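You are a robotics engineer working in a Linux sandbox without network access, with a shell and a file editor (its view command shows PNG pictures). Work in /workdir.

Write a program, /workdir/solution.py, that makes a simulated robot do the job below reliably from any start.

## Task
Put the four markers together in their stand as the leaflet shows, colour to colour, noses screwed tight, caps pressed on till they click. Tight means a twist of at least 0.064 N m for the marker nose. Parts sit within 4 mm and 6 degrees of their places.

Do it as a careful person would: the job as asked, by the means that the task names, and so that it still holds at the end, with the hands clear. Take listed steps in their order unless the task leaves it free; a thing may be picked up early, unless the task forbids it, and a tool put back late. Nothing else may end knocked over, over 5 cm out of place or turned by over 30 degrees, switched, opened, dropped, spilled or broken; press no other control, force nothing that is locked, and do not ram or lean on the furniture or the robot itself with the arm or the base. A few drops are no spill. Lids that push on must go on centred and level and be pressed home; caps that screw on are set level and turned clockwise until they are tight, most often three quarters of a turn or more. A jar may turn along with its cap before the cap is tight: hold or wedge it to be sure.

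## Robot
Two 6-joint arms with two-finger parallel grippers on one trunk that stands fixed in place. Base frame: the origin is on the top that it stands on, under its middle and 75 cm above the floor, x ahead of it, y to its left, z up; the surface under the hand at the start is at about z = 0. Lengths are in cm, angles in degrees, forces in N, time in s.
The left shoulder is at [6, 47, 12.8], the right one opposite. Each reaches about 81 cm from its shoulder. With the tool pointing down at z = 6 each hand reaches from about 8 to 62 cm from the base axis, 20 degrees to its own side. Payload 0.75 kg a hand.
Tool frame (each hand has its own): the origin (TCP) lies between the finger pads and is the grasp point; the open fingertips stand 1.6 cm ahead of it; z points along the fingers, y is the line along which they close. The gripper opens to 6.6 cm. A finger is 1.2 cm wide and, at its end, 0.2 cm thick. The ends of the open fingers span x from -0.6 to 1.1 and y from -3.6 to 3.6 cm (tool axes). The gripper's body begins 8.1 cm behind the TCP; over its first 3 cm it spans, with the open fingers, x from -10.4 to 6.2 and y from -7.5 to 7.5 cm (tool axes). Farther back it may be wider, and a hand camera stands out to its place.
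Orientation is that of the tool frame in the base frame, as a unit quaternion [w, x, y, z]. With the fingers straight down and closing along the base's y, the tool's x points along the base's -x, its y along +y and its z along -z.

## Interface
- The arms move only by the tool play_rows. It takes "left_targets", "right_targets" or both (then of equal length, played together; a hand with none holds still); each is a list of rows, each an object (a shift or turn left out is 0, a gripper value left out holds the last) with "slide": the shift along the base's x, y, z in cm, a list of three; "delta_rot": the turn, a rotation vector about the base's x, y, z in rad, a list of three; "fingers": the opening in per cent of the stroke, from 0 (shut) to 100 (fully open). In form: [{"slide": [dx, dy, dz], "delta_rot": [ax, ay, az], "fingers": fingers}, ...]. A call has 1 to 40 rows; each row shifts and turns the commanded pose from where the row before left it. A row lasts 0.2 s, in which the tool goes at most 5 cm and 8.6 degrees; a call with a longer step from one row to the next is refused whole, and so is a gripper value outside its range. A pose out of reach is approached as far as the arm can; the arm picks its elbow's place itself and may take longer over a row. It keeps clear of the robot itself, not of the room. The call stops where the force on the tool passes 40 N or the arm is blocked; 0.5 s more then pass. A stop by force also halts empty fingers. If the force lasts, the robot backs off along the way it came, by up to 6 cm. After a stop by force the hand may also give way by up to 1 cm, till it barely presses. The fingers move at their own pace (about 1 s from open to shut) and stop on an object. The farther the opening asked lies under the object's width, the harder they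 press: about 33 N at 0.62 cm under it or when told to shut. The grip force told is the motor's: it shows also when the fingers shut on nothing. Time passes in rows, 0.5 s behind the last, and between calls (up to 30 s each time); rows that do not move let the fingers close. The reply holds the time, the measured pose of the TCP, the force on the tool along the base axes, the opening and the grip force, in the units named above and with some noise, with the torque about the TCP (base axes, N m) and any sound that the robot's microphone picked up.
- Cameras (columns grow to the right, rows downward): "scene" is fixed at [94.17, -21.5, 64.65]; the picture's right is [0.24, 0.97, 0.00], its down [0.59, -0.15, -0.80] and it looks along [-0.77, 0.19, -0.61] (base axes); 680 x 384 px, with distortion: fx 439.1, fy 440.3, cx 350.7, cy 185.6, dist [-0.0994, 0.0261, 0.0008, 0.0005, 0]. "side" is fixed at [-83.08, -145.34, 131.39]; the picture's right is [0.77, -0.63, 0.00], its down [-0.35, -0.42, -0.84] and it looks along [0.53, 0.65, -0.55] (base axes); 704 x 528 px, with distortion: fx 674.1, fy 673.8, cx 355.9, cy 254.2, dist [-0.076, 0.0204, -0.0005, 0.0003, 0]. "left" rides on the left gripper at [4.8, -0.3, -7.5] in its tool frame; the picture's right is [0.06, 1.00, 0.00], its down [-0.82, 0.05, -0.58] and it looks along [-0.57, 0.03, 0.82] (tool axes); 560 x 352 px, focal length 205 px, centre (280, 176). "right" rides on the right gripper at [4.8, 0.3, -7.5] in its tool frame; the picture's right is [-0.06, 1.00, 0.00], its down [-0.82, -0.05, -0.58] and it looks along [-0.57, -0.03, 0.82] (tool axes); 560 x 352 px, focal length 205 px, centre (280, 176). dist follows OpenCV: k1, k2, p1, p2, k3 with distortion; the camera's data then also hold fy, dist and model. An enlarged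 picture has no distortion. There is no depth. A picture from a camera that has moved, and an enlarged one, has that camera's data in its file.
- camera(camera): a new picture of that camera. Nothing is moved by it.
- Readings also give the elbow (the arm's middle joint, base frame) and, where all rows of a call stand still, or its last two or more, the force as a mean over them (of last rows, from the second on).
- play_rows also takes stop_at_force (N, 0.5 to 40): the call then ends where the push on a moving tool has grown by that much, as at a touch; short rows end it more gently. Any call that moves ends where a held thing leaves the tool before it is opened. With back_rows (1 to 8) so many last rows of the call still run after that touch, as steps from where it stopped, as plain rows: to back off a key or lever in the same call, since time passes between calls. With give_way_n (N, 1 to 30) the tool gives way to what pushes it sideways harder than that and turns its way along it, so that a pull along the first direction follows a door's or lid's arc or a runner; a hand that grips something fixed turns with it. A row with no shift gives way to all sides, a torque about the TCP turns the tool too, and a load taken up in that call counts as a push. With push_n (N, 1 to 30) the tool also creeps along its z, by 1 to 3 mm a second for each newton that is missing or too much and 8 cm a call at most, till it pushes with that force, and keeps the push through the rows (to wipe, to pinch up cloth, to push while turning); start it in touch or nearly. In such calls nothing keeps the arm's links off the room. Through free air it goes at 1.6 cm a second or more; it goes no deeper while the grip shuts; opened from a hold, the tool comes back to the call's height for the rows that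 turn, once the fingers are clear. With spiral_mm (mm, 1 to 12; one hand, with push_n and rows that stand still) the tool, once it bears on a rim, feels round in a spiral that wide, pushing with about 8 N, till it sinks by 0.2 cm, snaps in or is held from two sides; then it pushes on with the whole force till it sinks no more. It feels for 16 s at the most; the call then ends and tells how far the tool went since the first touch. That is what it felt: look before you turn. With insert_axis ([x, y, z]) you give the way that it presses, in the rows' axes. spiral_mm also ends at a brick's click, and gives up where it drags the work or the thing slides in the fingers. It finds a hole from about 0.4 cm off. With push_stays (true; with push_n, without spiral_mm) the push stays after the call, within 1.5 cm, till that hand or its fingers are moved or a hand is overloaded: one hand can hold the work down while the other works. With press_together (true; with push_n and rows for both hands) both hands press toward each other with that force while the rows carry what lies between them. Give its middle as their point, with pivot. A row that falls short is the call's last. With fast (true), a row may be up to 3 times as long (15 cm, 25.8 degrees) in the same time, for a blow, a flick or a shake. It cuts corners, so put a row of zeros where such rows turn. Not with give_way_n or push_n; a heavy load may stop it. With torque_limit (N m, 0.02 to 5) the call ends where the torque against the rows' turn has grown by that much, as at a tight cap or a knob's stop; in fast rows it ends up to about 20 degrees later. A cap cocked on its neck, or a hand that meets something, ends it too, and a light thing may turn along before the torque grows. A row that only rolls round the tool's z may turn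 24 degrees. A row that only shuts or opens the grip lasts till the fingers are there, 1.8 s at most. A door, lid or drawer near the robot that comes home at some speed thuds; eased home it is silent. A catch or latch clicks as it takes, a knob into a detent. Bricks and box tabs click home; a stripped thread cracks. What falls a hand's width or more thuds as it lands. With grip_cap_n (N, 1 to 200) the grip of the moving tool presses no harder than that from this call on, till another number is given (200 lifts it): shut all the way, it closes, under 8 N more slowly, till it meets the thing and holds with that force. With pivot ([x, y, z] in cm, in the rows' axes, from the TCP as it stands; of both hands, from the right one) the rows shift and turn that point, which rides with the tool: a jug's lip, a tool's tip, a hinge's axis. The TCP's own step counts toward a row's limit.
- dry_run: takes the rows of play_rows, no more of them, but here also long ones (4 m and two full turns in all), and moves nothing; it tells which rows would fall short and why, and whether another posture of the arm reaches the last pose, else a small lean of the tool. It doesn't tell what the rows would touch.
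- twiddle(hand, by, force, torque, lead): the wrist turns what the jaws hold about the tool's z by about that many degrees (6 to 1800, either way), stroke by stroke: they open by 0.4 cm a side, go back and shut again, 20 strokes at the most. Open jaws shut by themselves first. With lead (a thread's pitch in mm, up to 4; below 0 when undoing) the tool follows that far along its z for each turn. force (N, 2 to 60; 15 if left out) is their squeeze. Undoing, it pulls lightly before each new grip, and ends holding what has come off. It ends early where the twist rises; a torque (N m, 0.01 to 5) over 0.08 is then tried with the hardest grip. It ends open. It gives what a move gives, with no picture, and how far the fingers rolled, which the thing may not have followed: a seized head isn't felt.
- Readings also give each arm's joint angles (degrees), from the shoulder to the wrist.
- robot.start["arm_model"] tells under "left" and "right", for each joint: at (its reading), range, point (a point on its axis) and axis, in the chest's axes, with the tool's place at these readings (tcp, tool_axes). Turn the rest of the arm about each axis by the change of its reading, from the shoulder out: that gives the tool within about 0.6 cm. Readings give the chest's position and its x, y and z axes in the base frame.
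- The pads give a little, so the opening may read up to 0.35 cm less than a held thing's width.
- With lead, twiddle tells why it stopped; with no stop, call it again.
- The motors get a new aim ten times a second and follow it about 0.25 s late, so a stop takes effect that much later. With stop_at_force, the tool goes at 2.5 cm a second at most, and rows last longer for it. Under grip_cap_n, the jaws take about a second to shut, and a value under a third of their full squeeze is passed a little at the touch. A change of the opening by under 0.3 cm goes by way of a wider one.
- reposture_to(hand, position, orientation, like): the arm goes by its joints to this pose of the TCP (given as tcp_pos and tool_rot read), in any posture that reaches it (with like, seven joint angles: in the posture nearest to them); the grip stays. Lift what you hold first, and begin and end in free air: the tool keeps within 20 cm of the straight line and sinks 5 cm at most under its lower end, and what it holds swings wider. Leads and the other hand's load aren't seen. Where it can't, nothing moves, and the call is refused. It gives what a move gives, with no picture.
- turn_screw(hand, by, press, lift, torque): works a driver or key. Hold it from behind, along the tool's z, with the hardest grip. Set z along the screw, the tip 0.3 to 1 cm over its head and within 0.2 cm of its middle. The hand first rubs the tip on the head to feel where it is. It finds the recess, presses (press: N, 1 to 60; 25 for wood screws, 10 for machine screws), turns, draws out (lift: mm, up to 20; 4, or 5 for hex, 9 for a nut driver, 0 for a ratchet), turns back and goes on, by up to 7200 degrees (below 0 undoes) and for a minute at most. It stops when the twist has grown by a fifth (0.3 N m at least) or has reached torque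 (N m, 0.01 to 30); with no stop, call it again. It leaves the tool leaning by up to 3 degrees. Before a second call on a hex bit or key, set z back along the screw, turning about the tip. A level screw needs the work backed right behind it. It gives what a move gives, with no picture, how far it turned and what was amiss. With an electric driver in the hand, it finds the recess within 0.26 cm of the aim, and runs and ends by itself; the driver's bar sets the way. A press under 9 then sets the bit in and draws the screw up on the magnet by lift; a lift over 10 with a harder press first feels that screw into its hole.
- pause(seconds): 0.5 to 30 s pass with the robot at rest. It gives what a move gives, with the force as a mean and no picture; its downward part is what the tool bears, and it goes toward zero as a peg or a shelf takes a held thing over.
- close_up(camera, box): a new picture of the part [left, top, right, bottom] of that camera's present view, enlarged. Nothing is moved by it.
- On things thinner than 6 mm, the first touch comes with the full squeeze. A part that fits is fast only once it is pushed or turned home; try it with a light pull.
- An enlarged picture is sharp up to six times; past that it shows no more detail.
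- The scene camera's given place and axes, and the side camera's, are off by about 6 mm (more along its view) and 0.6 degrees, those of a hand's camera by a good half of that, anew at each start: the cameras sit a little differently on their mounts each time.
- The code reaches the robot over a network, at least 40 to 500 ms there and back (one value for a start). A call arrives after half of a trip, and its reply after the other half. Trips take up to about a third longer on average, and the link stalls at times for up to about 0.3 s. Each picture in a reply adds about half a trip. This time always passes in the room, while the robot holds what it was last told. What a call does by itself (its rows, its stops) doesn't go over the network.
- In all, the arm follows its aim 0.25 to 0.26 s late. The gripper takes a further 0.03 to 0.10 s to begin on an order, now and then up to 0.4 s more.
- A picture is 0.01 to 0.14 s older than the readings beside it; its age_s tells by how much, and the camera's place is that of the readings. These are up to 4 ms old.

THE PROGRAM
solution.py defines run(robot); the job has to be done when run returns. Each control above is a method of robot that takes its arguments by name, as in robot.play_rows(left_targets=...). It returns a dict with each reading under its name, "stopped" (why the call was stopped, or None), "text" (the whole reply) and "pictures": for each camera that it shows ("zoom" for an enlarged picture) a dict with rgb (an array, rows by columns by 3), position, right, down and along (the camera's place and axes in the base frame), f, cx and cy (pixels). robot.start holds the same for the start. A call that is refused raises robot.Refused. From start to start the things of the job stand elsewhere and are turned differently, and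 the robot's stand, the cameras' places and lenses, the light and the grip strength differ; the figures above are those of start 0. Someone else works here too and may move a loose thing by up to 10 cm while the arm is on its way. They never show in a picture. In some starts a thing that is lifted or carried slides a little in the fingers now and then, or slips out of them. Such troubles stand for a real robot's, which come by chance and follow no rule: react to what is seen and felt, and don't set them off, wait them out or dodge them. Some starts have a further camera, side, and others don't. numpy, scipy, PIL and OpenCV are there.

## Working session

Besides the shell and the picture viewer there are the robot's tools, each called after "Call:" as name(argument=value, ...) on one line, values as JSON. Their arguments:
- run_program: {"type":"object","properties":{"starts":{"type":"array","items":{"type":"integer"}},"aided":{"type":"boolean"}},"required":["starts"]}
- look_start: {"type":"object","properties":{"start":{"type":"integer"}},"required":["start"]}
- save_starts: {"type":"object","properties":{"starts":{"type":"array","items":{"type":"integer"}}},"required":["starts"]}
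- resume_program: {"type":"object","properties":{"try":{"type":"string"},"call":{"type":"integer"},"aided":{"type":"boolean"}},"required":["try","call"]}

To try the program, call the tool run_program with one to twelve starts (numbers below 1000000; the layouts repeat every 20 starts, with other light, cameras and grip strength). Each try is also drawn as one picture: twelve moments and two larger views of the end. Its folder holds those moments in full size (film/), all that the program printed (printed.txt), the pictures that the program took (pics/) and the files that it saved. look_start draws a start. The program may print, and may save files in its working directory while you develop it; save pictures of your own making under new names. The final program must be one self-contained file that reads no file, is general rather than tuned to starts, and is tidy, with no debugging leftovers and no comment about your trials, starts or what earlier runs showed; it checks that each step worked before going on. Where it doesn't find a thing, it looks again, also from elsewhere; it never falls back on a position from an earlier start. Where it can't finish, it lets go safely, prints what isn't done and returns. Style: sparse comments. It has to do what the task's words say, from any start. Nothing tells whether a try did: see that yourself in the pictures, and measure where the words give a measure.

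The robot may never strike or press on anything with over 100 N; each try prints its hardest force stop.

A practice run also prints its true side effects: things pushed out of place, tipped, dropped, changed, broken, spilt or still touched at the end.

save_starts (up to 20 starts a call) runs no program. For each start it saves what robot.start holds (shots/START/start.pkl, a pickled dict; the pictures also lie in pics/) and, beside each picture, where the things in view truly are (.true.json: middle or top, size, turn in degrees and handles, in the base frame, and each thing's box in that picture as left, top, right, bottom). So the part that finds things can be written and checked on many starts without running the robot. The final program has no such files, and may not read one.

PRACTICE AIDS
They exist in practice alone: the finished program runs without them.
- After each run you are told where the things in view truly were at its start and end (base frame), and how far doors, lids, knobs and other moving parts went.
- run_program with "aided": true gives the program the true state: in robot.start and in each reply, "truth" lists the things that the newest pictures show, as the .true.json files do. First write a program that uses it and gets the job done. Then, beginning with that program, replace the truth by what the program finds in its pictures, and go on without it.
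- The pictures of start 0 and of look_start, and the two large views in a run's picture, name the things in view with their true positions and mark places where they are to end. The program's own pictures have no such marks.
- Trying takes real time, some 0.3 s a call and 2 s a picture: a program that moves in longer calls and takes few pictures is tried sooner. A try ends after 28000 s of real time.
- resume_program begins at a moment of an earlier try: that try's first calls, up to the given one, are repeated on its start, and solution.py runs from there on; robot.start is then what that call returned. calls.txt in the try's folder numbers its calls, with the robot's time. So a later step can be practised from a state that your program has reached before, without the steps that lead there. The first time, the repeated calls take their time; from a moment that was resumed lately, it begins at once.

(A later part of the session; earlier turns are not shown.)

```bash
cd /workdir; cat src/b_things.py src/h_room.py
```

```text
# ---------------------------------------------------------------- things

class Box:
    def __init__(self, middle, R, half):
        self.middle, self.R, self.half = np.array(middle, float), R, np.array(half, float)

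    def distance(self, P):
        d = np.abs((P - self.middle) @ self.R) - self.half
        return np.linalg.norm(np.maximum(d, 0), axis=-1) + np.minimum(d.max(-1), 0)

    def blocks(self, eye, P, grow=-0.05):
        """Whether the thing, grown by grow, lies between the eye and each point."""
        a, d = (P - self.middle) @ self.R, (eye - P) @ self.R + 1e-9
        t0, t1 = (-self.half - grow - a) / d, (self.half + grow - a) / d
        return np.maximum(np.minimum(t0, t1).max(1), 0) < np.minimum(np.maximum(t0, t1).min(1), 1)


class Balls:
    def __init__(self, balls):
        self.at, self.r = balls[:, :3], balls[:, 3]

    def distance(self, P):
        square = (P * P).sum(-1)[..., None] - 2 * P @ self.at.T + (self.at ** 2).sum(1)
        return (np.sqrt(np.maximum(square, 0)) - self.r).min(-1)

    def blocks(self, eye, P, grow=0.15):
        to = self.at - eye
        along = unit(P - eye) @ to.T
        near = (to * to).sum(1) - along ** 2 < (self.r + grow) ** 2
        return (near & (along > 0) & (along < np.linalg.norm(P - eye, axis=1)[:, None] + 0.5 * self.r)).any(1)


class Solid:
    """A solid of revolution with its foot at o and its axis along the third column of R."""

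    def __init__(self, profile, foot, axis=UP):
        self.h, self.r = np.array(profile, float).T
        self.length, self.radius = self.h[-1], self.r.max()
        self.put(foot, axis)

    def put(self, foot, axis=UP):
        self.o, self.R = np.array(foot, float), frame_along(axis)
        return self

    def moved(self, foot, axis=UP):
        return copy.copy(self).put(foot, axis)

    def raised(self, by):
        return self.moved(self.o + UP * by, self.axis)

    def out_of(self, p, R):
        """The solid in base axes, if it is given in the frame at p with axes R."""
        return self.moved(p + R @ self.o, R @ self.axis)

    def into(self, p, R):
        return self.moved((self.o - p) @ R, self.axis @ R)

    @property
    def axis(self):
        return self.R[:, 2]

    @property
    def middle(self):
        return self.at(self.length / 2)

    def at(self, h):
        return self.o + np.multiply.outer(h, self.axis)

    def distance(self, P):
        a = (P - self.o) @ self.R
        out = np.hypot(a[..., 0], a[..., 1]) - np.interp(a[..., 2], self.h, self.r)
        past = np.abs(a[..., 2] - self.length / 2) - self.length / 2
        return np.hypot(np.maximum(out, 0), np.maximum(past, 0)) + np.minimum(np.maximum(out, past), 0)

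    def blocks(self, eye, P, grow=0.06):
        a, d = (P - self.o) @ self.R, unit(eye - P) @ self.R
        flat = np.maximum((d[:, :2] ** 2).sum(1), 1e-6)
        nearest = -(a[:, :2] * d[:, :2]).sum(1) / flat
        half = np.sqrt(np.maximum((self.radius + grow) ** 2 - ((a[:, :2] + nearest[:, None] * d[:, :2]) ** 2).sum(1), 0) / flat)
        rate = np.where(np.abs(d[:, 2]) < 1e-4, 1e-4, d[:, 2])
        ends = np.sort([(-grow - a[:, 2]) / rate, (self.length + grow - a[:, 2]) / rate], 0)
        t0 = np.maximum(np.maximum(nearest - half, ends[0]), 0)
        t1 = np.minimum(np.minimum(nearest + half, ends[1]), np.linalg.norm(eye - P, axis=1))
        hit = t1 > t0
        t = t0[hit, None] + (t1 - t0)[hit, None] * np.linspace(0.03, 0.97, 9)
        X = a[hit, None] + t[..., None] * d[hit, None]
        hit[hit] = (np.hypot(X[..., 0], X[..., 1]) < np.interp(X[..., 2], self.h, self.r) + grow).any(1)
        return hit


# For each kind: the profile as (height, radius) from the foot up, the circles that show as edges, the white stretches,
# how plain its colour is, the height of its foot over the stand's top when fitted, the heights to grip it at, and its tilt and
# the height of its foot's middle when it lies.
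SHAPES = {
    "barrel": dict(profile=[(0, 1.05), (0.08, 1.12), (7.9, 1.12), (7.92, 1.15), (8.6, 1.15), (8.62, 0.98), (9.5, 0.98)],
                   circles=[(0.02, 1.1), (1.11, 1.12), (3.94, 1.12), (7.92, 1.15), (9.5, 0.98), (9.5, 0.79)],
                   white=[(1.11, 3.94), (7.92, 9.5)], plain=0.25, seat=-2.95, grips=(6.6, 7.6), lying=(90, 1.135)),
    "cartridge": dict(profile=[(0, 0.61), (0.04, 0.65), (10.3, 0.65), (10.6, 0.42)],
                      circles=[(0.02, 0.64), (9.38, 0.65), (10.6, 0.42)],
                      white=[(9.38, 10.6)], plain=0.5, seat=-2.6, grips=(8.9, 8.0), lying=(90, 0.65)),
    "nose": dict(profile=[(0, 1.28), (2.45, 1.28), (2.65, 1.1), (2.66, 0.85), (3.7, 0.85), (5.1, 0.45), (5.12, 0.3),
                          (5.5, 0.28), (6.0, 0.12)],
                 circles=[(0, 1.28), (2.5, 1.25)], white=[], plain=0.8, seat=5.72, grips=(1.7,), lying=(108, 2.0)),
    "cap": dict(profile=[(0, 1.18), (3.85, 1.18), (4.0, 1.03)],
                circles=[(0, 1.18), (3.92, 1.12)], white=[], plain=0.8, seat=8.45, grips=(2.4,), lying=(90, 1.18)),
}


class Part(Solid):
    def __init__(self, kind, colour, foot=(0, 0, 0), axis=UP):
        self.kind, self.colour, self.shape = kind, colour, SHAPES[kind]
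        super().__init__(self.shape["profile"], foot, axis)

    def __str__(self):
        return "%s %s" % (self.colour, self.kind)

    @property
    def key(self):
        return self.kind, self.colour

    @property
    def tall(self):
        return self.kind in KINDS[:2]

    @property
    def upright(self):
        return self.axis[2] > 0.9

    @property
    def askew(self):
        return self.axis[2] < np.cos(4 * DEG)

    @property
    def floor(self):
        return self.o[2] - (0 if self.upright else self.shape["lying"][1])

    def reversed(self):
        return self.moved(self.at(self.length), -self.axis)

    def standing(self, xy, floor=0.0):
        return self.moved([xy[0], xy[1], floor])

    def lying(self, xy, yaw, floor=0.0):
        """The part on its side, with its middle over xy and its top toward yaw."""
        tilt, height = self.shape["lying"]
        axis = level(yaw) * np.sin(tilt * DEG) + UP * np.cos(tilt * DEG)
        return self.moved([*(xy[:2] - axis[:2] * self.length / 2), floor + height], axis)

    def instead_of(self, other):
        if other.upright:
            return self.standing(other.middle, other.floor)
        return self.lying(other.middle, heading(other.axis), other.floor)

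    def outline(self, eye, gap=0.16):
        """Edge points seen from the eye, their tangents, outward directions and the expected step in brightness outward."""
        seen = (eye - self.o) @ self.R
        far, toward = norm(seen[:2]), heading(seen)
        P, T, N = [], [], []
        for h0, r0, h1, r1 in zip(self.h, self.r, self.h[1:], self.r[1:]):
            slope = (r1 - r0) / (h1 - h0)
            c = (r0 + slope * (seen[2] - h0)) / max(far, 1e-6)
            if h1 - h0 < 0.25 or abs(c) >= 0.98:
                continue
            t = np.linspace(0, 1, int((h1 - h0) / gap) + 3)[1:-1, None]
            for a in toward + np.arccos(c) * np.array([-1, 1]):
                P.append((r0 + t * (r1 - r0)) * level(a) + (h0 + t * (h1 - h0)) * UP)
                T.append(np.tile(unit(slope * level(a) + UP), (len(t), 1)))
                N.append(np.tile(level(a), (len(t), 1)))
        for h, r in self.shape["circles"]:
            out = circle(int(2 * np.pi * r / gap))
            P.append(r * out + h * UP)
            T.append(np.cross(UP, out))
            N.append(out)
        P, T, N = self.o + np.vstack(P) @ self.R.T, np.vstack(T) @ self.R.T, np.vstack(N) @ self.R.T
        keep = ~self.blocks(eye, P, -0.03)
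        return P[keep], T[keep], N[keep], np.zeros(keep.sum())

    def skin(self, gap):
        """Patches of the coloured surface in the part's own axes: their middles, and their normals times their areas."""
        if gap in self.shape:
            return self.shape[gap]
        h, r = np.r_[0, self.h, self.length], np.r_[0, self.r, 0]
        P, A = [], []
        for h0, r0, h1, r1 in zip(h, r, h[1:], r[1:]):
            n = int(np.hypot(h1 - h0, r1 - r0) / gap + 0.7)
            for t in (np.arange(n) + 0.5) / max(n, 1):
                height, radius = h0 + t * (h1 - h0), r0 + t * (r1 - r0)
                if not any(low < height <= high for low, high in self.shape["white"]):
                    out = circle(int(2 * np.pi * radius / gap) + 3) @ rot_z(2.4 * len(P))
                    P.append(radius * out + height * UP)
                    A.append(((h1 - h0) * out - (r1 - r0) * UP) * 2 * np.pi * radius / (n * len(out)))
        return self.shape.setdefault(gap, (np.vstack(P), np.vstack(A)))

    def hull(self, grow=0.0):
        return self.o + np.vstack([(r + grow) * circle(12) + (h + grow * np.sign(h - 1)) * UP
                                   for h, r in zip(self.h, self.r)]) @ self.R.T


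def rectangle(middle, R, half, gap=0.5):
    """Points on the rim of a rectangle in the xy plane of R, and the outward directions there."""
    P, N = [], []
    for k, s in itertools.product((0, 1), (-1, 1)):
        along = np.linspace(-0.95, 0.95, int(2 * half[1 - k] / gap))[:, None] * half[1 - k] * R[:, 1 - k]
        P.append(middle + s * half[k] * R[:, k] + along)
        N.append(np.tile(s * R[:, k], (len(along), 1)))
    return np.vstack(P), np.vstack(N)


class Easel(Box):
    """The leaflet, an A3 sheet that leans back; o is the middle of its lower edge."""

    def __init__(self, xy, yaw, width=42.0):
        self.o, self.R = np.array([xy[0], xy[1], 0.7]), rot_z(yaw) @ rot_y(-62 * DEG)
        self.half = np.array([15.3, width / 2, 1.0])

    @property
    def middle(self):
        return self.o + self.R @ [14.4, 0, -1]

    def outline(self, eye):
        P, N = rectangle(self.o + 14.85 * self.R[:, 0], self.R, (14.85, 21))
        return P, np.cross(self.R[:, 2], N), N, -np.ones(len(P))


class Board(Box):
    """A wooden plate with two rails on it (the rack) or eight pegs."""
    TOP, RAIL, SIZE = 0.8, 2.4, (24.0, 14.0)

    def __init__(self, xy, yaw, rails):
        super().__init__([xy[0], xy[1], 0], rot_z(yaw), [self.SIZE[0] / 2, self.SIZE[1] / 2, self.TOP])
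        self.rails, self.floors = rails, [self.TOP] + [self.RAIL] * bool(rails)
        self.slots = self.middle + np.array([[(x, y, self.TOP) for x in (-8.7, -2.9, 2.9, 8.7)] for y in (-3.5, 3.5)]) @ self.R.T
        if rails:
            self.fittings = [Box(row.mean(0), self.R, [11, 2, self.RAIL - self.TOP]) for row in self.slots]
        else:
            self.fittings = [Balls(np.c_[self.slots.reshape(-1, 3) + 0.2 * UP, np.full(8, 0.75)])]


class Stand(Box):
    TOP, PITCH, ASIDE, RING = 3.7, 6.6, 0.6, 2.17

    def __init__(self, xy, yaw):
        self.o, self.R = np.array([xy[0], xy[1], self.TOP]), rot_z(yaw)
        self.half = np.array([13.5, 4.0, self.TOP / 2])
        self.colours = []

    @property
    def middle(self):
        return self.o - UP * self.TOP / 2

    def socket(self, i):
        return self.o + self.R @ [(i - 1.5) * self.PITCH, self.ASIDE, 0]

    def rings(self, r, n):
        return np.array([self.socket(i) + r * circle(n) for i in range(4)])

    def outline(self, eye):
        rim, out = rectangle(self.o, self.R, self.half)
        P, N = np.vstack([*self.rings(self.RING, 40), rim]), np.vstack([circle(40)] * 4 + [out])
        return P, np.cross(UP, N), N, np.r_[np.ones(160), np.zeros(len(rim))]


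# The robot's post with its head, and the arms' feet; and the end of the table and the space behind it, which are left alone.
FIXTURES = [Solid([(0, 6), (5, 6), (11, 4)], (0, 0, 0)), Solid([(0, 2.6), (15, 3.1), (50, 3.1)], (0, 0, 9), (-0.35, 0, 1)),
            Box([-12, 0, 65], np.eye(3), [10, 8, 12])]
FIXTURES += [Solid([(0, 12.5), (6, 12.5), (10, 9), (16, 9)], (6, y, 0)) for y in (-47, 47)]
TABLE_END = Box([45, 71, 0], np.eye(3), [28, 27, 13])
BEHIND = Box([-48, 0, 30], np.eye(3), [30, 28, 60])


# ---------------------------------------------------------------- moving about the room

class Room:
    def __init__(self, robot):
        self.robot = robot
        self.arms = {side: Arm(robot, side) for side in SIDES}
        self.random = np.random.default_rng(0)
        self.stand = None
        self.parts = {}                         # by kind and colour: every part that is not in a hand
        self.easel = Easel([45, 0], 0, 90)
        self.boards = []
        self.keep_out = []                      # space to stay clear of, beyond the known things

    def partner(self, arm):
        return self.arms[SIDES[arm.side == "left"]]

    def things(self, skip=()):
        every = FIXTURES + self.keep_out + [TABLE_END, BEHIND, self.easel, self.stand] + list(self.parts.values())
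        every += [thing for board in self.boards for thing in [board] + board.fittings]
        return [thing for thing in every if thing is not None and thing not in skip]

    @staticmethod
    def gaps(arm, path, opening, things, load=None):
        """For each of the joint readings and each ball of the arm: its distance to the table and the things."""
        balls = np.array([arm.balls(q, opening, load) for q in path])
        room = balls[..., 2]
        for thing in things:
            room = np.minimum(room, thing.distance(balls[..., :3]))
        return room - balls[..., 3]

    def clearance(self, *where):
        return self.gaps(*where).min(1)

    def route(self, arm, goal, opening, margin):
        """Joint readings to pass on the way to the goal, or None."""
        things = self.things() + [self.partner(arm).body()]
        start = arm.q
        ends = self.clearance(arm, [start, goal], opening, things, arm.load)
        if ends[1] < 0:
            return None
        places = [arm.pose(q)[0] for q in (start, goal)]

        def free(a, b):
            path = np.linspace(a, b, int(np.abs((b - a) * [70, 70, 55, 25, 25, 12]).sum() / 3.5) + 2)
            barred = any(np.linalg.norm(path - q, axis=1).min() < 6 * DEG for q in arm.barred)
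            if barred or not all(arm.allows(q, 0) for q in path[3::2]):
                return False
            for some in (path[len(path) // 2:][:1], path[2::5], path):
                at = np.array([arm.chain.forward(q + arm.cal[:6])[0] for q in some]).reshape(-1, 3)
                need = [min(end - 0.2, 0.7 * end) + 0.2 * np.maximum(np.linalg.norm(at - place, axis=1) - 1, 0)
                        for end, place in zip(ends, places)]
                if len(some) and np.any(self.clearance(arm, some, opening, things, arm.load) < np.minimum(np.min(need, 0), margin)):
                    return False
            return True

        def raised(q, by):
            p, R = arm.pose(q)
            ups = arm.solve(p + UP * by, R), q - np.array([0, by / arm.reach(p), 0, 0, 0, 0])
            return next((up for up in ups if up is not None and arm.allows(up, 1) and np.abs(up - q).max() < 1), q)

        for up, down in sorted(itertools.product((0, 5, 10, 17), repeat=2), key=sum):
            path = [start] + [raised(start, up)] * (up > 0) + [raised(goal, down)] * (down > 0) + [goal]
            if all(free(a, b) for a, b in zip(path, path[1:])):
                return path[1:]

        # Two trees of free paths grow from the ends until they meet.
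        trees = [[[q]] + [[q, up] for up in (raised(q, 5), raised(q, 11)) if free(q, up)] for q in (start, goal)]
        for k in range(200):
            q = start + (goal - start) * np.clip(self.random.uniform(-0.5, 1.5, 6), 0, 1)
            q = q + self.random.normal([0, -8, 0, 0, 0, 0], np.array([12, 12, 15, 12, 15, 5]) * (1 + k / 100)) * DEG
            if not arm.allows(q, 5) or self.clearance(arm, [q], opening, things, arm.load)[0] < margin:
                continue
            ways = [next((way for way in sorted(tree, key=lambda way: len(way) + norm(way[-1] - q))[:3] if free(way[-1], q)), None)
                    for tree in trees]
            if all(ways):
                return ways[0][1:] + [q] + ways[1][::-1]
            for tree, way in zip(trees, ways):
                tree += [way + [q]] if way else []
        return None

    def move(self, arm, goal, opening=None, margin=2.5):
        """Takes the arm to the joint readings; False if there is no free way."""
        for _ in range(2):
            start, path = arm.q, self.route(arm, goal, max(arm.width, opening or 0), margin)
            if path is None or arm.follow([q for via in path for q in (via, via)], fingers=opening):
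                return path is not None
            if arm.stopped != "out of reach":
                raise Trouble("the %s arm was stopped: %s" % (arm.side, arm.stopped))
            back, ahead = min(zip([start] + path, path), key=lambda leg: sum(norm(q - arm.q) for q in leg) - norm(leg[1] - leg[0]))
            arm.barred.append(arm.q + 7 * DEG * unit(ahead - back))
            arm.follow([back])
        return False

    def go(self, arm, goal, opening=None, ask_way=True):
        """The same, but it sends the other arm home if that is in the way."""
        if goal is None:
            raise Trouble("the %s arm cannot reach that pose" % arm.side)
        if self.move(arm, goal, opening):
            return
        if ask_way:
            self.park(self.partner(arm), ask_way=False)
            self.go(arm, goal, opening, ask_way=False)
        elif not self.move(arm, goal, opening, margin=1.2):
            raise Trouble("no free way for the %s arm" % arm.side)

    def park(self, arm, ask_way=True):
        s = arm.chain.sign
        self.go(arm, arm.solve([25, -46 * s, 27], attitude(20 * DEG * s, 10 * DEG)), None if arm.load else 6.6, ask_way)

    def make_room(self, arm, path):
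        """Sends the other arm home if it is near these joint readings."""
        other = self.partner(arm)
        balls = np.vstack([arm.balls(q, arm.width) for q in path])
        if (other.body().distance(balls[:, :3]) - balls[:, 3]).min() < 1:
            self.park(other)

    def look(self, camera, at=None, span=None):
        """A picture; with at, one enlarged to show about span cm around that point."""
        arm, start = self.arms.get(camera), self.robot.start["pictures"][camera]
        if at is not None:
            C, R = arm.camera_pose(arm.q) if arm else (np.array(start["position"]), camera_axes(start))
            seen = (at - C) @ R
            size = np.array(start["rgb"].shape[1::-1])
            half = size / 2 * np.clip(start["f"] * span / max(seen[2], 1) / size[1], 1 / 6, 1)
            if half[0] < 0.45 * size[0]:
                middle = np.clip(seen[:2] / max(seen[2], 1) * start["f"] + [start["cx"], start["cy"]], half, size - half)
                reply = self.robot.close_up(camera=camera, box=[int(v) for v in np.r_[middle - half, middle + half]])
                return View(reply["pictures"]["zoom"], self.arms, camera)
        return View(self.robot.camera(camera=camera)["pictures"][camera], self.arms, camera)
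```

```bash
cd /workdir; cat src/i_plan.py src/d_view.py; grep -n "def table_grid" -A6 src/*.py
```

```text
# ---------------------------------------------------------------- choosing grips, viewpoints and spare places

LEANS = {0: 0, 15: 0.2, 28: 0.8, 40: 1.6, 52: 2.6, 66: 4.2, -48: 5, 90: 4.2, 110: 4.8, 128: 5.5}     # degrees: cost
HOVER = 1.5                                     # over the mouth, for the last look before going in


def gripped(part, h, lean, pinch=PINCH):
    """The part in the tool frame, pinched at the height h with the tool leaning from its axis."""
    axis = attitude(0, lean)[2]
    return part.moved(pinch - h * axis, axis)


def grip_height(load):
    return (PINCH - load.o) @ load.axis


def opening_for(part):
    return 2 * part.radius + 1.5


def standoff(load):
    """How far back along its axis the tool is well clear of the part."""
    return 3.8 - load.hull()[:, 2].min()


def tool_pose(load, target, spin):
    """The tool's pose that has its load at the target, turned by spin about the target's axis."""
    y = unit(np.array([0, 1, 0]) - load.axis[1] * load.axis)
    e = level(0) if target.upright else -UP
    e = unit(e - (e @ target.axis) * target.axis)
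    R = np.array([e, np.cross(target.axis, e), target.axis]).T @ rot_z(spin) @ np.array([np.cross(y, load.axis), y, load.axis])
    return target.o - R @ load.o, R


def crowding(gaps):
    """Cost of each pose from the gaps around the arm's balls; infinite where they are too small."""
    finger = np.arange(gaps.shape[-1]) < 2 * len(FINGER)
    cost = (np.maximum(1 - gaps / np.where(finger, 1.5, 3.0), 0) ** 2 * np.where(finger, 1.0, 2.0)).sum(-1)
    return np.where((gaps > np.where(finger, 0.0, 0.6)).all(-1), cost, np.inf)


class Planner(Room):
    def __init__(self, robot):
        super().__init__(robot)
        self.fitted = set()                     # the parts that are in the stand

    def column(self, colour):
        return [self.parts[kind, colour] for kind in KINDS if (kind, colour) in self.fitted]

    def socket(self, colour):
        return self.stand.socket(self.stand.colours.index(colour))

    def square_up(self):
        """Puts the fitted parts where the stand holds them."""
        for key in self.fitted:
            part = self.parts[key]
            z = Stand.TOP + part.shape["seat"] if part.tall else part.o[2]
            self.parts[key] = part.moved([*self.socket(part.colour)[:2], z], part.axis if part.askew else UP)

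    def on_axis(self, colour, z):
        """The point at that height on the axis of a marker, or of its socket."""
        column = self.column(colour)
        if not column:
            return np.r_[self.socket(colour)[:2], z]
        guide = column[2] if len(column) > 2 and z > column[2].o[2] and not column[2].askew else column[0]
        return guide.at((z - guide.o[2]) / guide.axis[2])

    def seat(self, part):
        return part.moved(self.on_axis(part.colour, Stand.TOP + part.shape["seat"]))

    def mouth(self, part):
        """The part upright, with its foot level with the top of what it goes into or onto."""
        below = SHAPES["nose" if part.kind == "cap" else "barrel"]
        z = Stand.TOP if part.kind == "barrel" else Stand.TOP + below["seat"] + below["profile"][-1][0]
        return part.moved([*self.on_axis(part.colour, min(z, 13))[:2], z])

    def release(self, load):
        """Where the load is let go: the fingers cannot follow a cartridge into its barrel."""
        if load.kind != "cartridge":
            return self.seat(load)
        return self.mouth(load).raised(1.3 + 0.5 * abs(load.axis[0]) - grip_height(load))

    def first_hover(self, load):
        """A height over the mouth at which the load clears the other markers."""
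        return {"barrel": 7.7 if self.fitted else 3.0, "nose": 5.5}.get(load.kind, 3.0)

    def best_spin(self, arm, load, target, rise, skip=()):
        """Cost and spin of the best way to have the load at the target, with room to back off and to lift; or None."""
        back, options = standoff(load), []
        for spin in np.arange(0, 360, 15) * DEG if arm.reach(target.o) < 85 else []:
            p, R = tool_pose(load, target, spin)
            if R[2, 2] > -0.3 or abs(R[2, 1]) > 0.3:
                continue
            path = []
            for away in (UP * rise, 0, -back * R[:, 2]):
                q = arm.solve(p + away, R)
                if q is None or path and np.abs(q - path[-1]).max() > 45 * DEG:
                    break
                path.append(q)
            else:
                options.append((max(map(arm.strain, path)) + 8 * R[2, 1] ** 2, spin, path))
        if not options:
            return None
        gaps = self.gaps(arm, [q for option in options for q in option[2]], opening_for(load), self.things(skip))
        costs = crowding(gaps).reshape(-1, 3).max(1) + [option[0] for option in options]
        return (costs.min(), options[costs.argmin()][1]) if np.isfinite(costs.min()) else None

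    def way_in(self, arm, load, skip=()):
        release = self.release(load)
        return self.best_spin(arm, load, release, self.mouth(load).o[2] + self.first_hover(load) - release.o[2], skip)

    def grips(self, part, skip=()):
        """The ways to take hold of a part, as cost, arm, load and spin, the cheapest first."""
        found = []
        for arm, lean, (k, h) in itertools.product(self.arms.values(), LEANS, enumerate(part.shape["grips"])):
            load = gripped(part, h, lean * DEG)
            way = self.best_spin(arm, load, part, 3.5, [part, *skip])
            if way:
                found.append((way[0] + 0.4 * k + LEANS[lean], arm, load, way[1]))
        return sorted(found, key=lambda grip: grip[0])

    def direct(self, grips, skip=()):
        """The best of the grips with which the part can go straight into the stand, or None."""
        best = None
        for cost, arm, load, spin in grips:
            if best and cost > best[0]:
                break
            way = self.way_in(arm, load, skip)
            if way and (best is None or cost + way[0] < best[0]):
                best = cost + way[0], arm, load, spin
        return best

    def spare_places(self, part, arms):
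        """Poses in which one of the arms could leave the part on the free table, the roomiest first."""
        spots = table_grid(2.0, 0.5, (12, -38), (48, 34)).reshape(-1, 3)
        spots = spots[[min(arm.reach(spot) for arm in arms) < 60 for spot in spots]]
        room = np.min([thing.distance(spots) for thing in self.things([part])], 0)
        cost = np.maximum(8 - room, 0) + 0.12 * np.linalg.norm(spots[:, :2] - [24, 0], axis=1)
        chosen = []
        for k in np.argsort(cost):
            if len(chosen) < 10 and room[k] > 3.5 and all(norm(spots[k] - spots[i]) > 7 for i in chosen):
                chosen.append(k)
        yield from (part.standing(spots[k]) for k in chosen)
        for k, yaw in itertools.product(chosen[:5], np.arange(0, 360, 45) * DEG):
            if room[k] > part.length / 2 + 2:
                yield part.lying(spots[k], yaw)

    def detour(self, part, grips, limit=np.inf):
        """A grip and a spare place from which the part can then go into the stand: cost, grip, place and spin there."""
        best, tried = None, 0
        for rest in self.spare_places(part, {grip[1] for grip in grips[:8]}):
            ways = [(grip, self.best_spin(grip[1], grip[2], rest, 3.5, [part])) for grip in grips[:8]]
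            ways = [(grip[0] + way[0], grip, way[1]) for grip, way in ways if way]
            onward = ways and self.direct(self.grips(rest, [part]), [part])
            if onward:
                cost, grip, spin = min(ways, key=lambda way: way[0])
                cost = max(cost, onward[0])
                if cost < limit:
                    best, limit = (cost, grip, rest, spin), cost
                tried += 1
                if tried == 4:
                    break
        return best

    def vantage(self, eyes, at, shown, bias, busy=(), skip=(), near=22, rises=(22, 38)):
        """Sends one of the hands to a side view of the points shown and returns it; bias gives the cost of each heading."""
        options, clear = [], []
        for eye, yaw, far, rise, off in itertools.product(eyes, np.arange(0, 360, 15) * DEG, (1, 1.4, 1.9),
                                                          np.array(rises) * DEG, (14 * DEG, 32 * DEG)):
            R = attitude(yaw, np.pi / 2 - rise - off)
            C = at - near * far * (level(yaw) * np.cos(rise) - UP * np.sin(rise))
            q = eye.solve(C - R @ eye.eye, R) if bias(yaw) < 9 else None
            if q is not None:
                options.append((bias(yaw) + 2 * far + rise + off + 0.5 * eye.strain(q) + 0.3 * np.abs(q - eye.q).max(), eye, q, C))
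        for cost, eye, q, C in sorted(options, key=lambda option: option[0]):
            if len(clear) > 5 and cost > clear[5][0]:
                break
            other = self.partner(eye)
            poses = list(busy) or [other.q]
            if self.clearance(eye, [q], 6.6, self.things() + [other.body(pose) for pose in poses])[0] > 2:
                screens = [Balls(other.balls(pose, other.width)[2 * len(FINGER):]) for pose in poses] + self.things(skip)
                beyond = at + (at - C) * at[2] / (C[2] - at[2])
                dark = max(np.any([thing.blocks(beyond, shown) for thing in FIXTURES], 0).mean(), beyond[0] < -5)
                clear.append((cost + 12 * np.any([thing.blocks(C, shown) for thing in screens], 0).mean() + 2 * dark, eye, q))
                clear.sort(key=lambda option: option[0])
        for _, eye, q in clear[:6]:
            if self.move(eye, q, 6.6):
                return eye
        return None

    def strokes(self, nose):
        """The best arm and grip for screwing the nose, with the spins from which and to which a stroke turns."""
        best = np.inf, None
        for arm, lean in itertools.product(self.arms.values(), np.array([0, 12, 24, 36]) * DEG):
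            load = gripped(nose, nose.shape["grips"][0], lean, PINCH - [0.15, 0, 0])
            most = 150 if lean == 0 else 80
            spins = arm.radial(nose.o) + np.arange(most, -most - 1, -10) * DEG
            path = [arm.solve(*tool_pose(load, nose.raised(0.8), spin)) for spin in spins]
            costs = np.full(len(path), np.inf)
            for k, q in enumerate(path):
                if q is not None and (k == 0 or path[k - 1] is None or np.abs(q - path[k - 1]).max() < 25 * DEG):
                    low = arm.solve(*tool_pose(load, self.seat(nose), spins[k]))
                    gaps = self.gaps(arm, [q if low is None else low], opening_for(nose), self.things(self.column(nose.colour)))
                    costs[k] = crowding(gaps)[0] + arm.strain(q * [1, 1, 1, 1, 1, 0])
            for a, b in itertools.combinations(range(len(path)), 2):
                cost = costs[a:b + 1].max() + 36 / (b - a) + lean / (15 * DEG)
                p, R = tool_pose(load, nose.raised(0.8), (spins[a] + spins[b]) / 2) if cost < best[0] else (None, None)
                if p is not None and b - a > 3 and arm.solve(p - standoff(load) * R[:, 2], R) is not None:
                    best = cost, (arm, load, spins[a], spins[b])
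        if best[1] is None:
            raise Trouble("no hand can turn the %s" % nose)
        return best[1]


# ---------------------------------------------------------------- pictures

def tints(img):
    """How surely each pixel shows each of the COLOURS, in a picture divided by the table's colour."""
    top = np.maximum(np.maximum(img[..., 0], img[..., 1]), img[..., 2])
    low = np.minimum(np.minimum(img[..., 0], img[..., 1]), img[..., 2])
    second = img[..., 0] + img[..., 1] + img[..., 2] - top - low
    lead = ((top - second) / (top + 0.1))[..., None] * (img == top[..., None])
    colours = np.clip((lead - np.float32([0.14, 0.07, 0.13])) / 0.16, 0, 1)
    return np.dstack([colours, np.clip((0.58 - top) / 0.25, 0, 1) * (1 - np.minimum(colours.sum(-1), 1))])


class View:
    """A picture with its camera's pose and lens, and the robot's bodies as they stood in it."""

    def __init__(self, picture, arms, camera):
        self.camera, self.arm = camera, arms.get(camera)
        self.img = cv2.GaussianBlur(picture["rgb"].astype(np.float32), (0, 0), 0.6)
        self.size = np.array(self.img.shape[1::-1])
        self.f = np.array([picture["f"], picture.get("fy", picture["f"])], float)
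        self.centre = np.array([picture["cx"], picture["cy"]]) - 0.5
        self.dist = np.array(picture["dist"], float) if picture.get("dist") is not None else None
        self.C, self.R = np.array(picture["position"], float), camera_axes(picture)
        self.others = [(arm, arm.q, arm.width) for arm in arms.values() if arm is not self.arm]
        arm = self.arm
        if arm:
            self.q, self.width = arm.q.copy(), arm.width
            R, weight = self.R @ arm.eye_axes.T, np.array([1, 1, 1, 60, 60, 60.0])
            for _ in range(2):
                p0, R0 = arm.chain.forward(self.q)
                J = arm.chain.jacobian(self.q) * weight[:, None]
                miss = np.r_[self.C - arm.eye_shift - R @ arm.eye - p0, rotvec(R @ R0.T)] * weight
                self.q += np.linalg.solve(J.T @ J + np.eye(6), J.T @ miss)
        self.update()

    def update(self):
        self.screens = [Balls(arm.balls(q, width)) for arm, q, width in self.others]
        if self.arm:
            self.C, self.R = self.arm.camera_pose(self.q)
            p, R = self.arm.pose(self.q)
            self.grasp = (p - self.C) @ self.R, self.R.T @ R

    @property
    def tool(self):
        return self.C + self.R @ self.grasp[0], self.R @ self.grasp[1]

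    def project(self, X):
        Y = (np.asarray(X) - self.C) @ self.R
        u = Y[..., :2] / np.maximum(Y[..., 2:], 1e-3)
        if self.dist is not None:
            k1, k2, p1, p2, k3 = self.dist
            x, y = u[..., 0], u[..., 1]
            r = np.minimum(x * x + y * y, 1.5)
            g = 1 + r * (k1 + r * (k2 + r * k3))
            u = np.stack([x * g + 2 * p1 * x * y + p2 * (r + 2 * x * x), y * g + p1 * (r + 2 * y * y) + 2 * p2 * x * y], -1)
        return u * self.f + self.centre

    def rays(self, uv):
        u = (np.asarray(uv, float) - self.centre) / self.f
        if self.dist is not None:
            u = cv2.undistortPoints(u.reshape(-1, 1, 2), np.eye(3), self.dist).reshape(u.shape)
        return unit(np.concatenate([u, np.ones_like(u[..., :1])], -1) @ self.R.T)

    def inside(self, uv, margin=2):
        return np.all((uv >= margin) & (uv <= self.size - 1 - margin), -1)

    def sample(self, uv, img=None):
        img = self.img if img is None else img
        flat = np.asarray(uv, np.float32).reshape(-1, 2)
        pad = np.zeros((-len(flat) % 1024 + 1024, 2), np.float32)
        out = cv2.remap(img, np.vstack([flat, pad]).reshape(-1, 1024, 2), None, cv2.INTER_LINEAR, borderMode=cv2.BORDER_REPLICATE)
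        return out.reshape((-1,) + img.shape[2:])[:len(flat)].reshape(uv.shape[:-1] + img.shape[2:])

    def behind_fingers(self, P):
        p, R = self.tool
        eye, d = (self.C - p) @ R, unit(P - self.C) @ R
        hit = np.zeros(len(P), bool)
        for x in (-2.5, -1.5, -0.6, 0.0, 0.5, 1.0, 1.5, 2.1, 2.8):
            t = (x - eye[0]) / np.minimum(d[:, 0], -1e-3)
            inner, back = np.abs(eye[1] + t * d[:, 1]) - self.width / 2, 1.8 - eye[2] - t * d[:, 2]
            hit |= ((back > 0) & (x > -0.1 - 0.48 * back) & (x < 1.05 + 0.3 * back)
                    & (inner > -0.15) & (inner < 0.5 + 0.6 * back))
        return hit

    def sees(self, P, things=(), margin=3):
        """Which points lie in the picture and behind neither the robot nor the things."""
        seen = self.inside(self.project(P), margin)
        if self.arm:
            seen[seen] = ~self.behind_fingers(P[seen])
        for thing in self.screens + list(things):
            seen[seen] = ~thing.blocks(self.C, P[seen])
        return seen

    def cover(self, P):
        """The pixels inside the hull of the points."""
        mask = np.zeros(self.img.shape[:2], np.uint8)
        if np.all((P - self.C) @ self.R[:, 2] > 1):
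            cv2.fillConvexPoly(mask, cv2.convexHull(np.round(self.project(P)).astype(np.int32)), 1)
        return mask > 0
src/e_fit.py:96:def table_grid(step, z=0.0, low=(0, -54), high=(72, 50)):
src/e_fit.py-97-    x, y = np.meshgrid(np.arange(low[0], high[0], step), np.arange(low[1], high[1], step))
src/e_fit.py-98-    return np.stack([x, y, np.full(x.shape, z)], -1)
src/e_fit.py-99-
src/e_fit.py-100-
src/e_fit.py-101-def shifted(image, by):
src/e_fit.py-102-    return cv2.warpAffine(image, np.float32([[1, 0, -by[0]], [0, 1, -by[1]]]), image.shape[::-1])
```

```bash
cd /workdir; ls runs/032_start719/film; ls runs/032_start719/pics | grep png | sort -n | tail -50 | tr '\n' ' '; cat runs/032_start719/pics/000_scene.json; cat exp/log.py; cat tmp/e14.py
```

```text
00_0s.png
01_48s.png
02_144s.png
03_224s.png
04_349s.png
05_549s.png
06_843s.png
07_1038s.png
08_1280s.png
09_1580s.png
10_2162s.png
11_2431s.png
1183_left.png 1185_left.png 1188_right.png 1190_right.png 1192_right.png 1194_right.png 1196_right.png 1198_right.png 1200_zoom.png 1202_zoom.png 1210_zoom.png 1212_left.png 1214_left.png 1216_left.png 1218_left.png 1220_left.png 1222_left.png 1225_right.png 1228_right.png 1230_right.png 1232_right.png 1234_right.png 1236_right.png 1238_zoom.png 1240_left.png 1242_left.png 1244_left.png 1246_left.png 1248_left.png 1250_left.png 1253_right.png 1255_right.png 1257_right.png 1259_right.png 1261_right.png 1263_right.png 1265_zoom.png 1267_left.png 1269_left.png 1271_left.png 1273_left.png 1275_left.png 1277_left.png 1280_right.png 1282_right.png 1285_right.png 1287_right.png 1289_right.png 1291_right.png 1293_zoom.png {"position": [4.7, -1.91, 107.67], "right": [-0.2016, -0.9795, 0.0], "down": [-0.9706, 0.1998, -0.134], "along": [0.1313, -0.027, -0.991], "f": 430.2, "cx":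 350.7, "cy": 185.6, "fy": 431.4, "dist": [-0.0994, 0.0261, 0.0008, 0.0005, 0], "model": "radial", "age_s": 0.047}
import pickle, time, traceback
np.set_printoptions(precision=2, suppress=True, linewidth=250)
DEV=dict(job=None,clock=0,calls=0,log=[],lines=[],truth=None)
def note(*a):
    DEV['lines'].append('%6.1f #%d p%d '%(DEV['clock'],DEV['calls'],len(DEV['log'])-1)+' '.join(map(str,a)))
    if a[0]=='TROUBLE':
        DEV['troubles']=DEV.get('troubles',0)+1
        if DEV['troubles']>MAX_TROUBLES: raise RuntimeError('dev cap')
MAX_TROUBLES=10
def watch(job): DEV['job']=job
def _state(j):
    st=j.stand
    return dict(arms={k:dict(q=a.q.copy(),width=a.width,cal=a.cal.copy(),load=a.load and (a.load.kind,a.load.colour,a.load.o.copy(),a.load.axis.copy())) for k,a in j.arms.items()},
        stand=st and (st.o.copy(),heading(st.R[:,0]),list(st.colours)),parts=[(*k,v.o.copy(),v.axis.copy()) for k,v in j.parts.items()],fitted=set(j.fitted),
        easel=(j.easel.o.copy(),heading(j.easel.R[:,0])),boards=[(b.middle,heading(b.R[:,0]),b.rails) for b in j.boards],tables=j.tables,backdrop=j.backdrop)
class Spy:
    def __init__(s, robot): s.r=robot; s.start=robot.start; s.Refused=robot.Refused
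    def play_rows(s, **k):
        DEV['calls']+=1;r=s.r.play_rows(**k); DEV['clock']=r['clock']
        h=[l for l in r['text'].split('\n') if 'heard' in l or 'out of reach' in l]
        if h or r['stopped'] and not('stop_at_force' in k or 'torque_limit' in k): note('    !',h,r['stopped'])
        if DEV.get('watch') is not None and r.get('truth'):
            x=_rel_of(r['truth'],DEV['watch'])
            if x and x!=DEV.get('last'): DEV['last']=x;note('      rel',x)
        return r
    def keep(s, r, cam, name):
        DEV['calls']+=1;p=dict(r['pictures'][name]); p['rgb']=cv2.imencode('.jpg',p['rgb'],[cv2.IMWRITE_JPEG_QUALITY,93])[1]
        DEV['log'].append(dict(cam=cam,pic=p,clock=DEV['clock'],call=DEV['calls'],truth=r.get('truth'),**_state(DEV['job'])))
        return r
    def camera(s, camera): return s.keep(s.r.camera(camera=camera), camera, camera)
    def close_up(s, camera, box): return s.keep(s.r.close_up(camera=camera, box=box), camera, 'zoom')
_look=Room.look
def _look2(self,*a,**k):
    v=_look(self,*a,**k);v.entry=DEV['log'][-1];return v
Room.look=_look2
_refine=refine
def refine(views,bodies,reaches,others=(),shifts=()):
    r=_refine(views,bodies,reaches,others,shifts)
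    for v,_ in views:
        if hasattr(v,'entry'): v.entry['fit']=(v.C.copy(),v.R.copy(),[(b.kind,b.colour,b.o.copy(),b.axis.copy()) for b,_ in bodies if isinstance(b,Part)],DEV['job'].stand and (DEV['job'].stand.o.copy(),heading(DEV['job'].stand.R[:,0])))
    return r
_run=run
def run(robot):
    t0=time.time()
    try: _run(Spy(robot))
    except Exception: note(traceback.format_exc());print(traceback.format_exc()[-600:])
    finally:
        print('clock %.0f cpu %.0f real %.0f pics %d'%(DEV['clock'],time.process_time(),time.time()-t0,len(DEV['log'])))
        open('notes.txt','w').write('\n'.join(DEV['lines'])+'\n')
        st=dict(robot.start);st['pictures']={k:{**p,'rgb':np.zeros(p['rgb'].shape,np.uint8)} for k,p in st['pictures'].items()}
        pickle.dump((st,DEV['log']),open('log.pkl','wb'))
# replay of the first take_stock: e14.py run:start [colour]
from lg import *
import dev
def first_stock(r):
    start,log=load(r)
    k=[i for i,e in enumerate(log) if e['cam']=='scene' and i>5][0]
    j=state(start,log[k]);j.parts={};j.tables={};j.fitted=set()
    V=[]
    for e in log[:k]:
        if e['cam'] in SIDES:
            old={s:a.cal for s,a in j.arms.items()};setarms(j,e,cal=False);V.append(View(unpack(e),j.arms,e['cam']))
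    setarms(j,log[k]);scene=View(unpack(log[k]),j.arms,'scene')
    return start,log,j,V,scene
if __name__=='__main__':
    start,log,j,V,scene=first_stock(sys.argv[1]);col=sys.argv[2]
    j.locate_stand(V,scene)
    fl=dev.find_loose
    def spy(votes,colour,kinds,boards):
        if colour==col:
            for spot in peaks(votes,colour,1.5,4):
                for kind in kinds:
                    for floor,yaws in itertools.product(floors(boards,spot),(None,np.arange(0,360,20)*DEG)):
                        p=place_part(votes,Part(kind,colour),spot,floor,yaws);pro,con=tally(votes,[p])
                        print(spot,kind,floor,yaws is None,p.middle,np.round(judge(votes,p),2),(pro-con)[:,0].round(1))
            global VV;VV=[copy.deepcopy(v.maps[col]) for v in votes]
        return fl(votes,colour,kinds,boards)
    dev.find_loose=spy
    j.take_stock([scene]+V)
    P=[p for p in j.parts.values() if p.colour==col and not p.tall];print([(str(p),p.middle) for p in P])
    ims=[]
    for p in P:
      for v,m in zip([scene]+V,VV):
        if v.sees(p.middle[None],[],20)[0] and len(ims)<24:
            u=v.project(p.middle).astype(int);im=draw(v,[p],1);h=max(int(v.f[0]*6/norm(v.C-p.middle)),20)
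            both=[cv2.resize(cv2.getRectSubPix(x,(2*h,2*h),tuple(map(float,u))),(160,160)) for x in(im,np.dstack([np.uint8(m+127)]*3))]
            ims.append(np.hstack(both))
    tile(ims,5)
```

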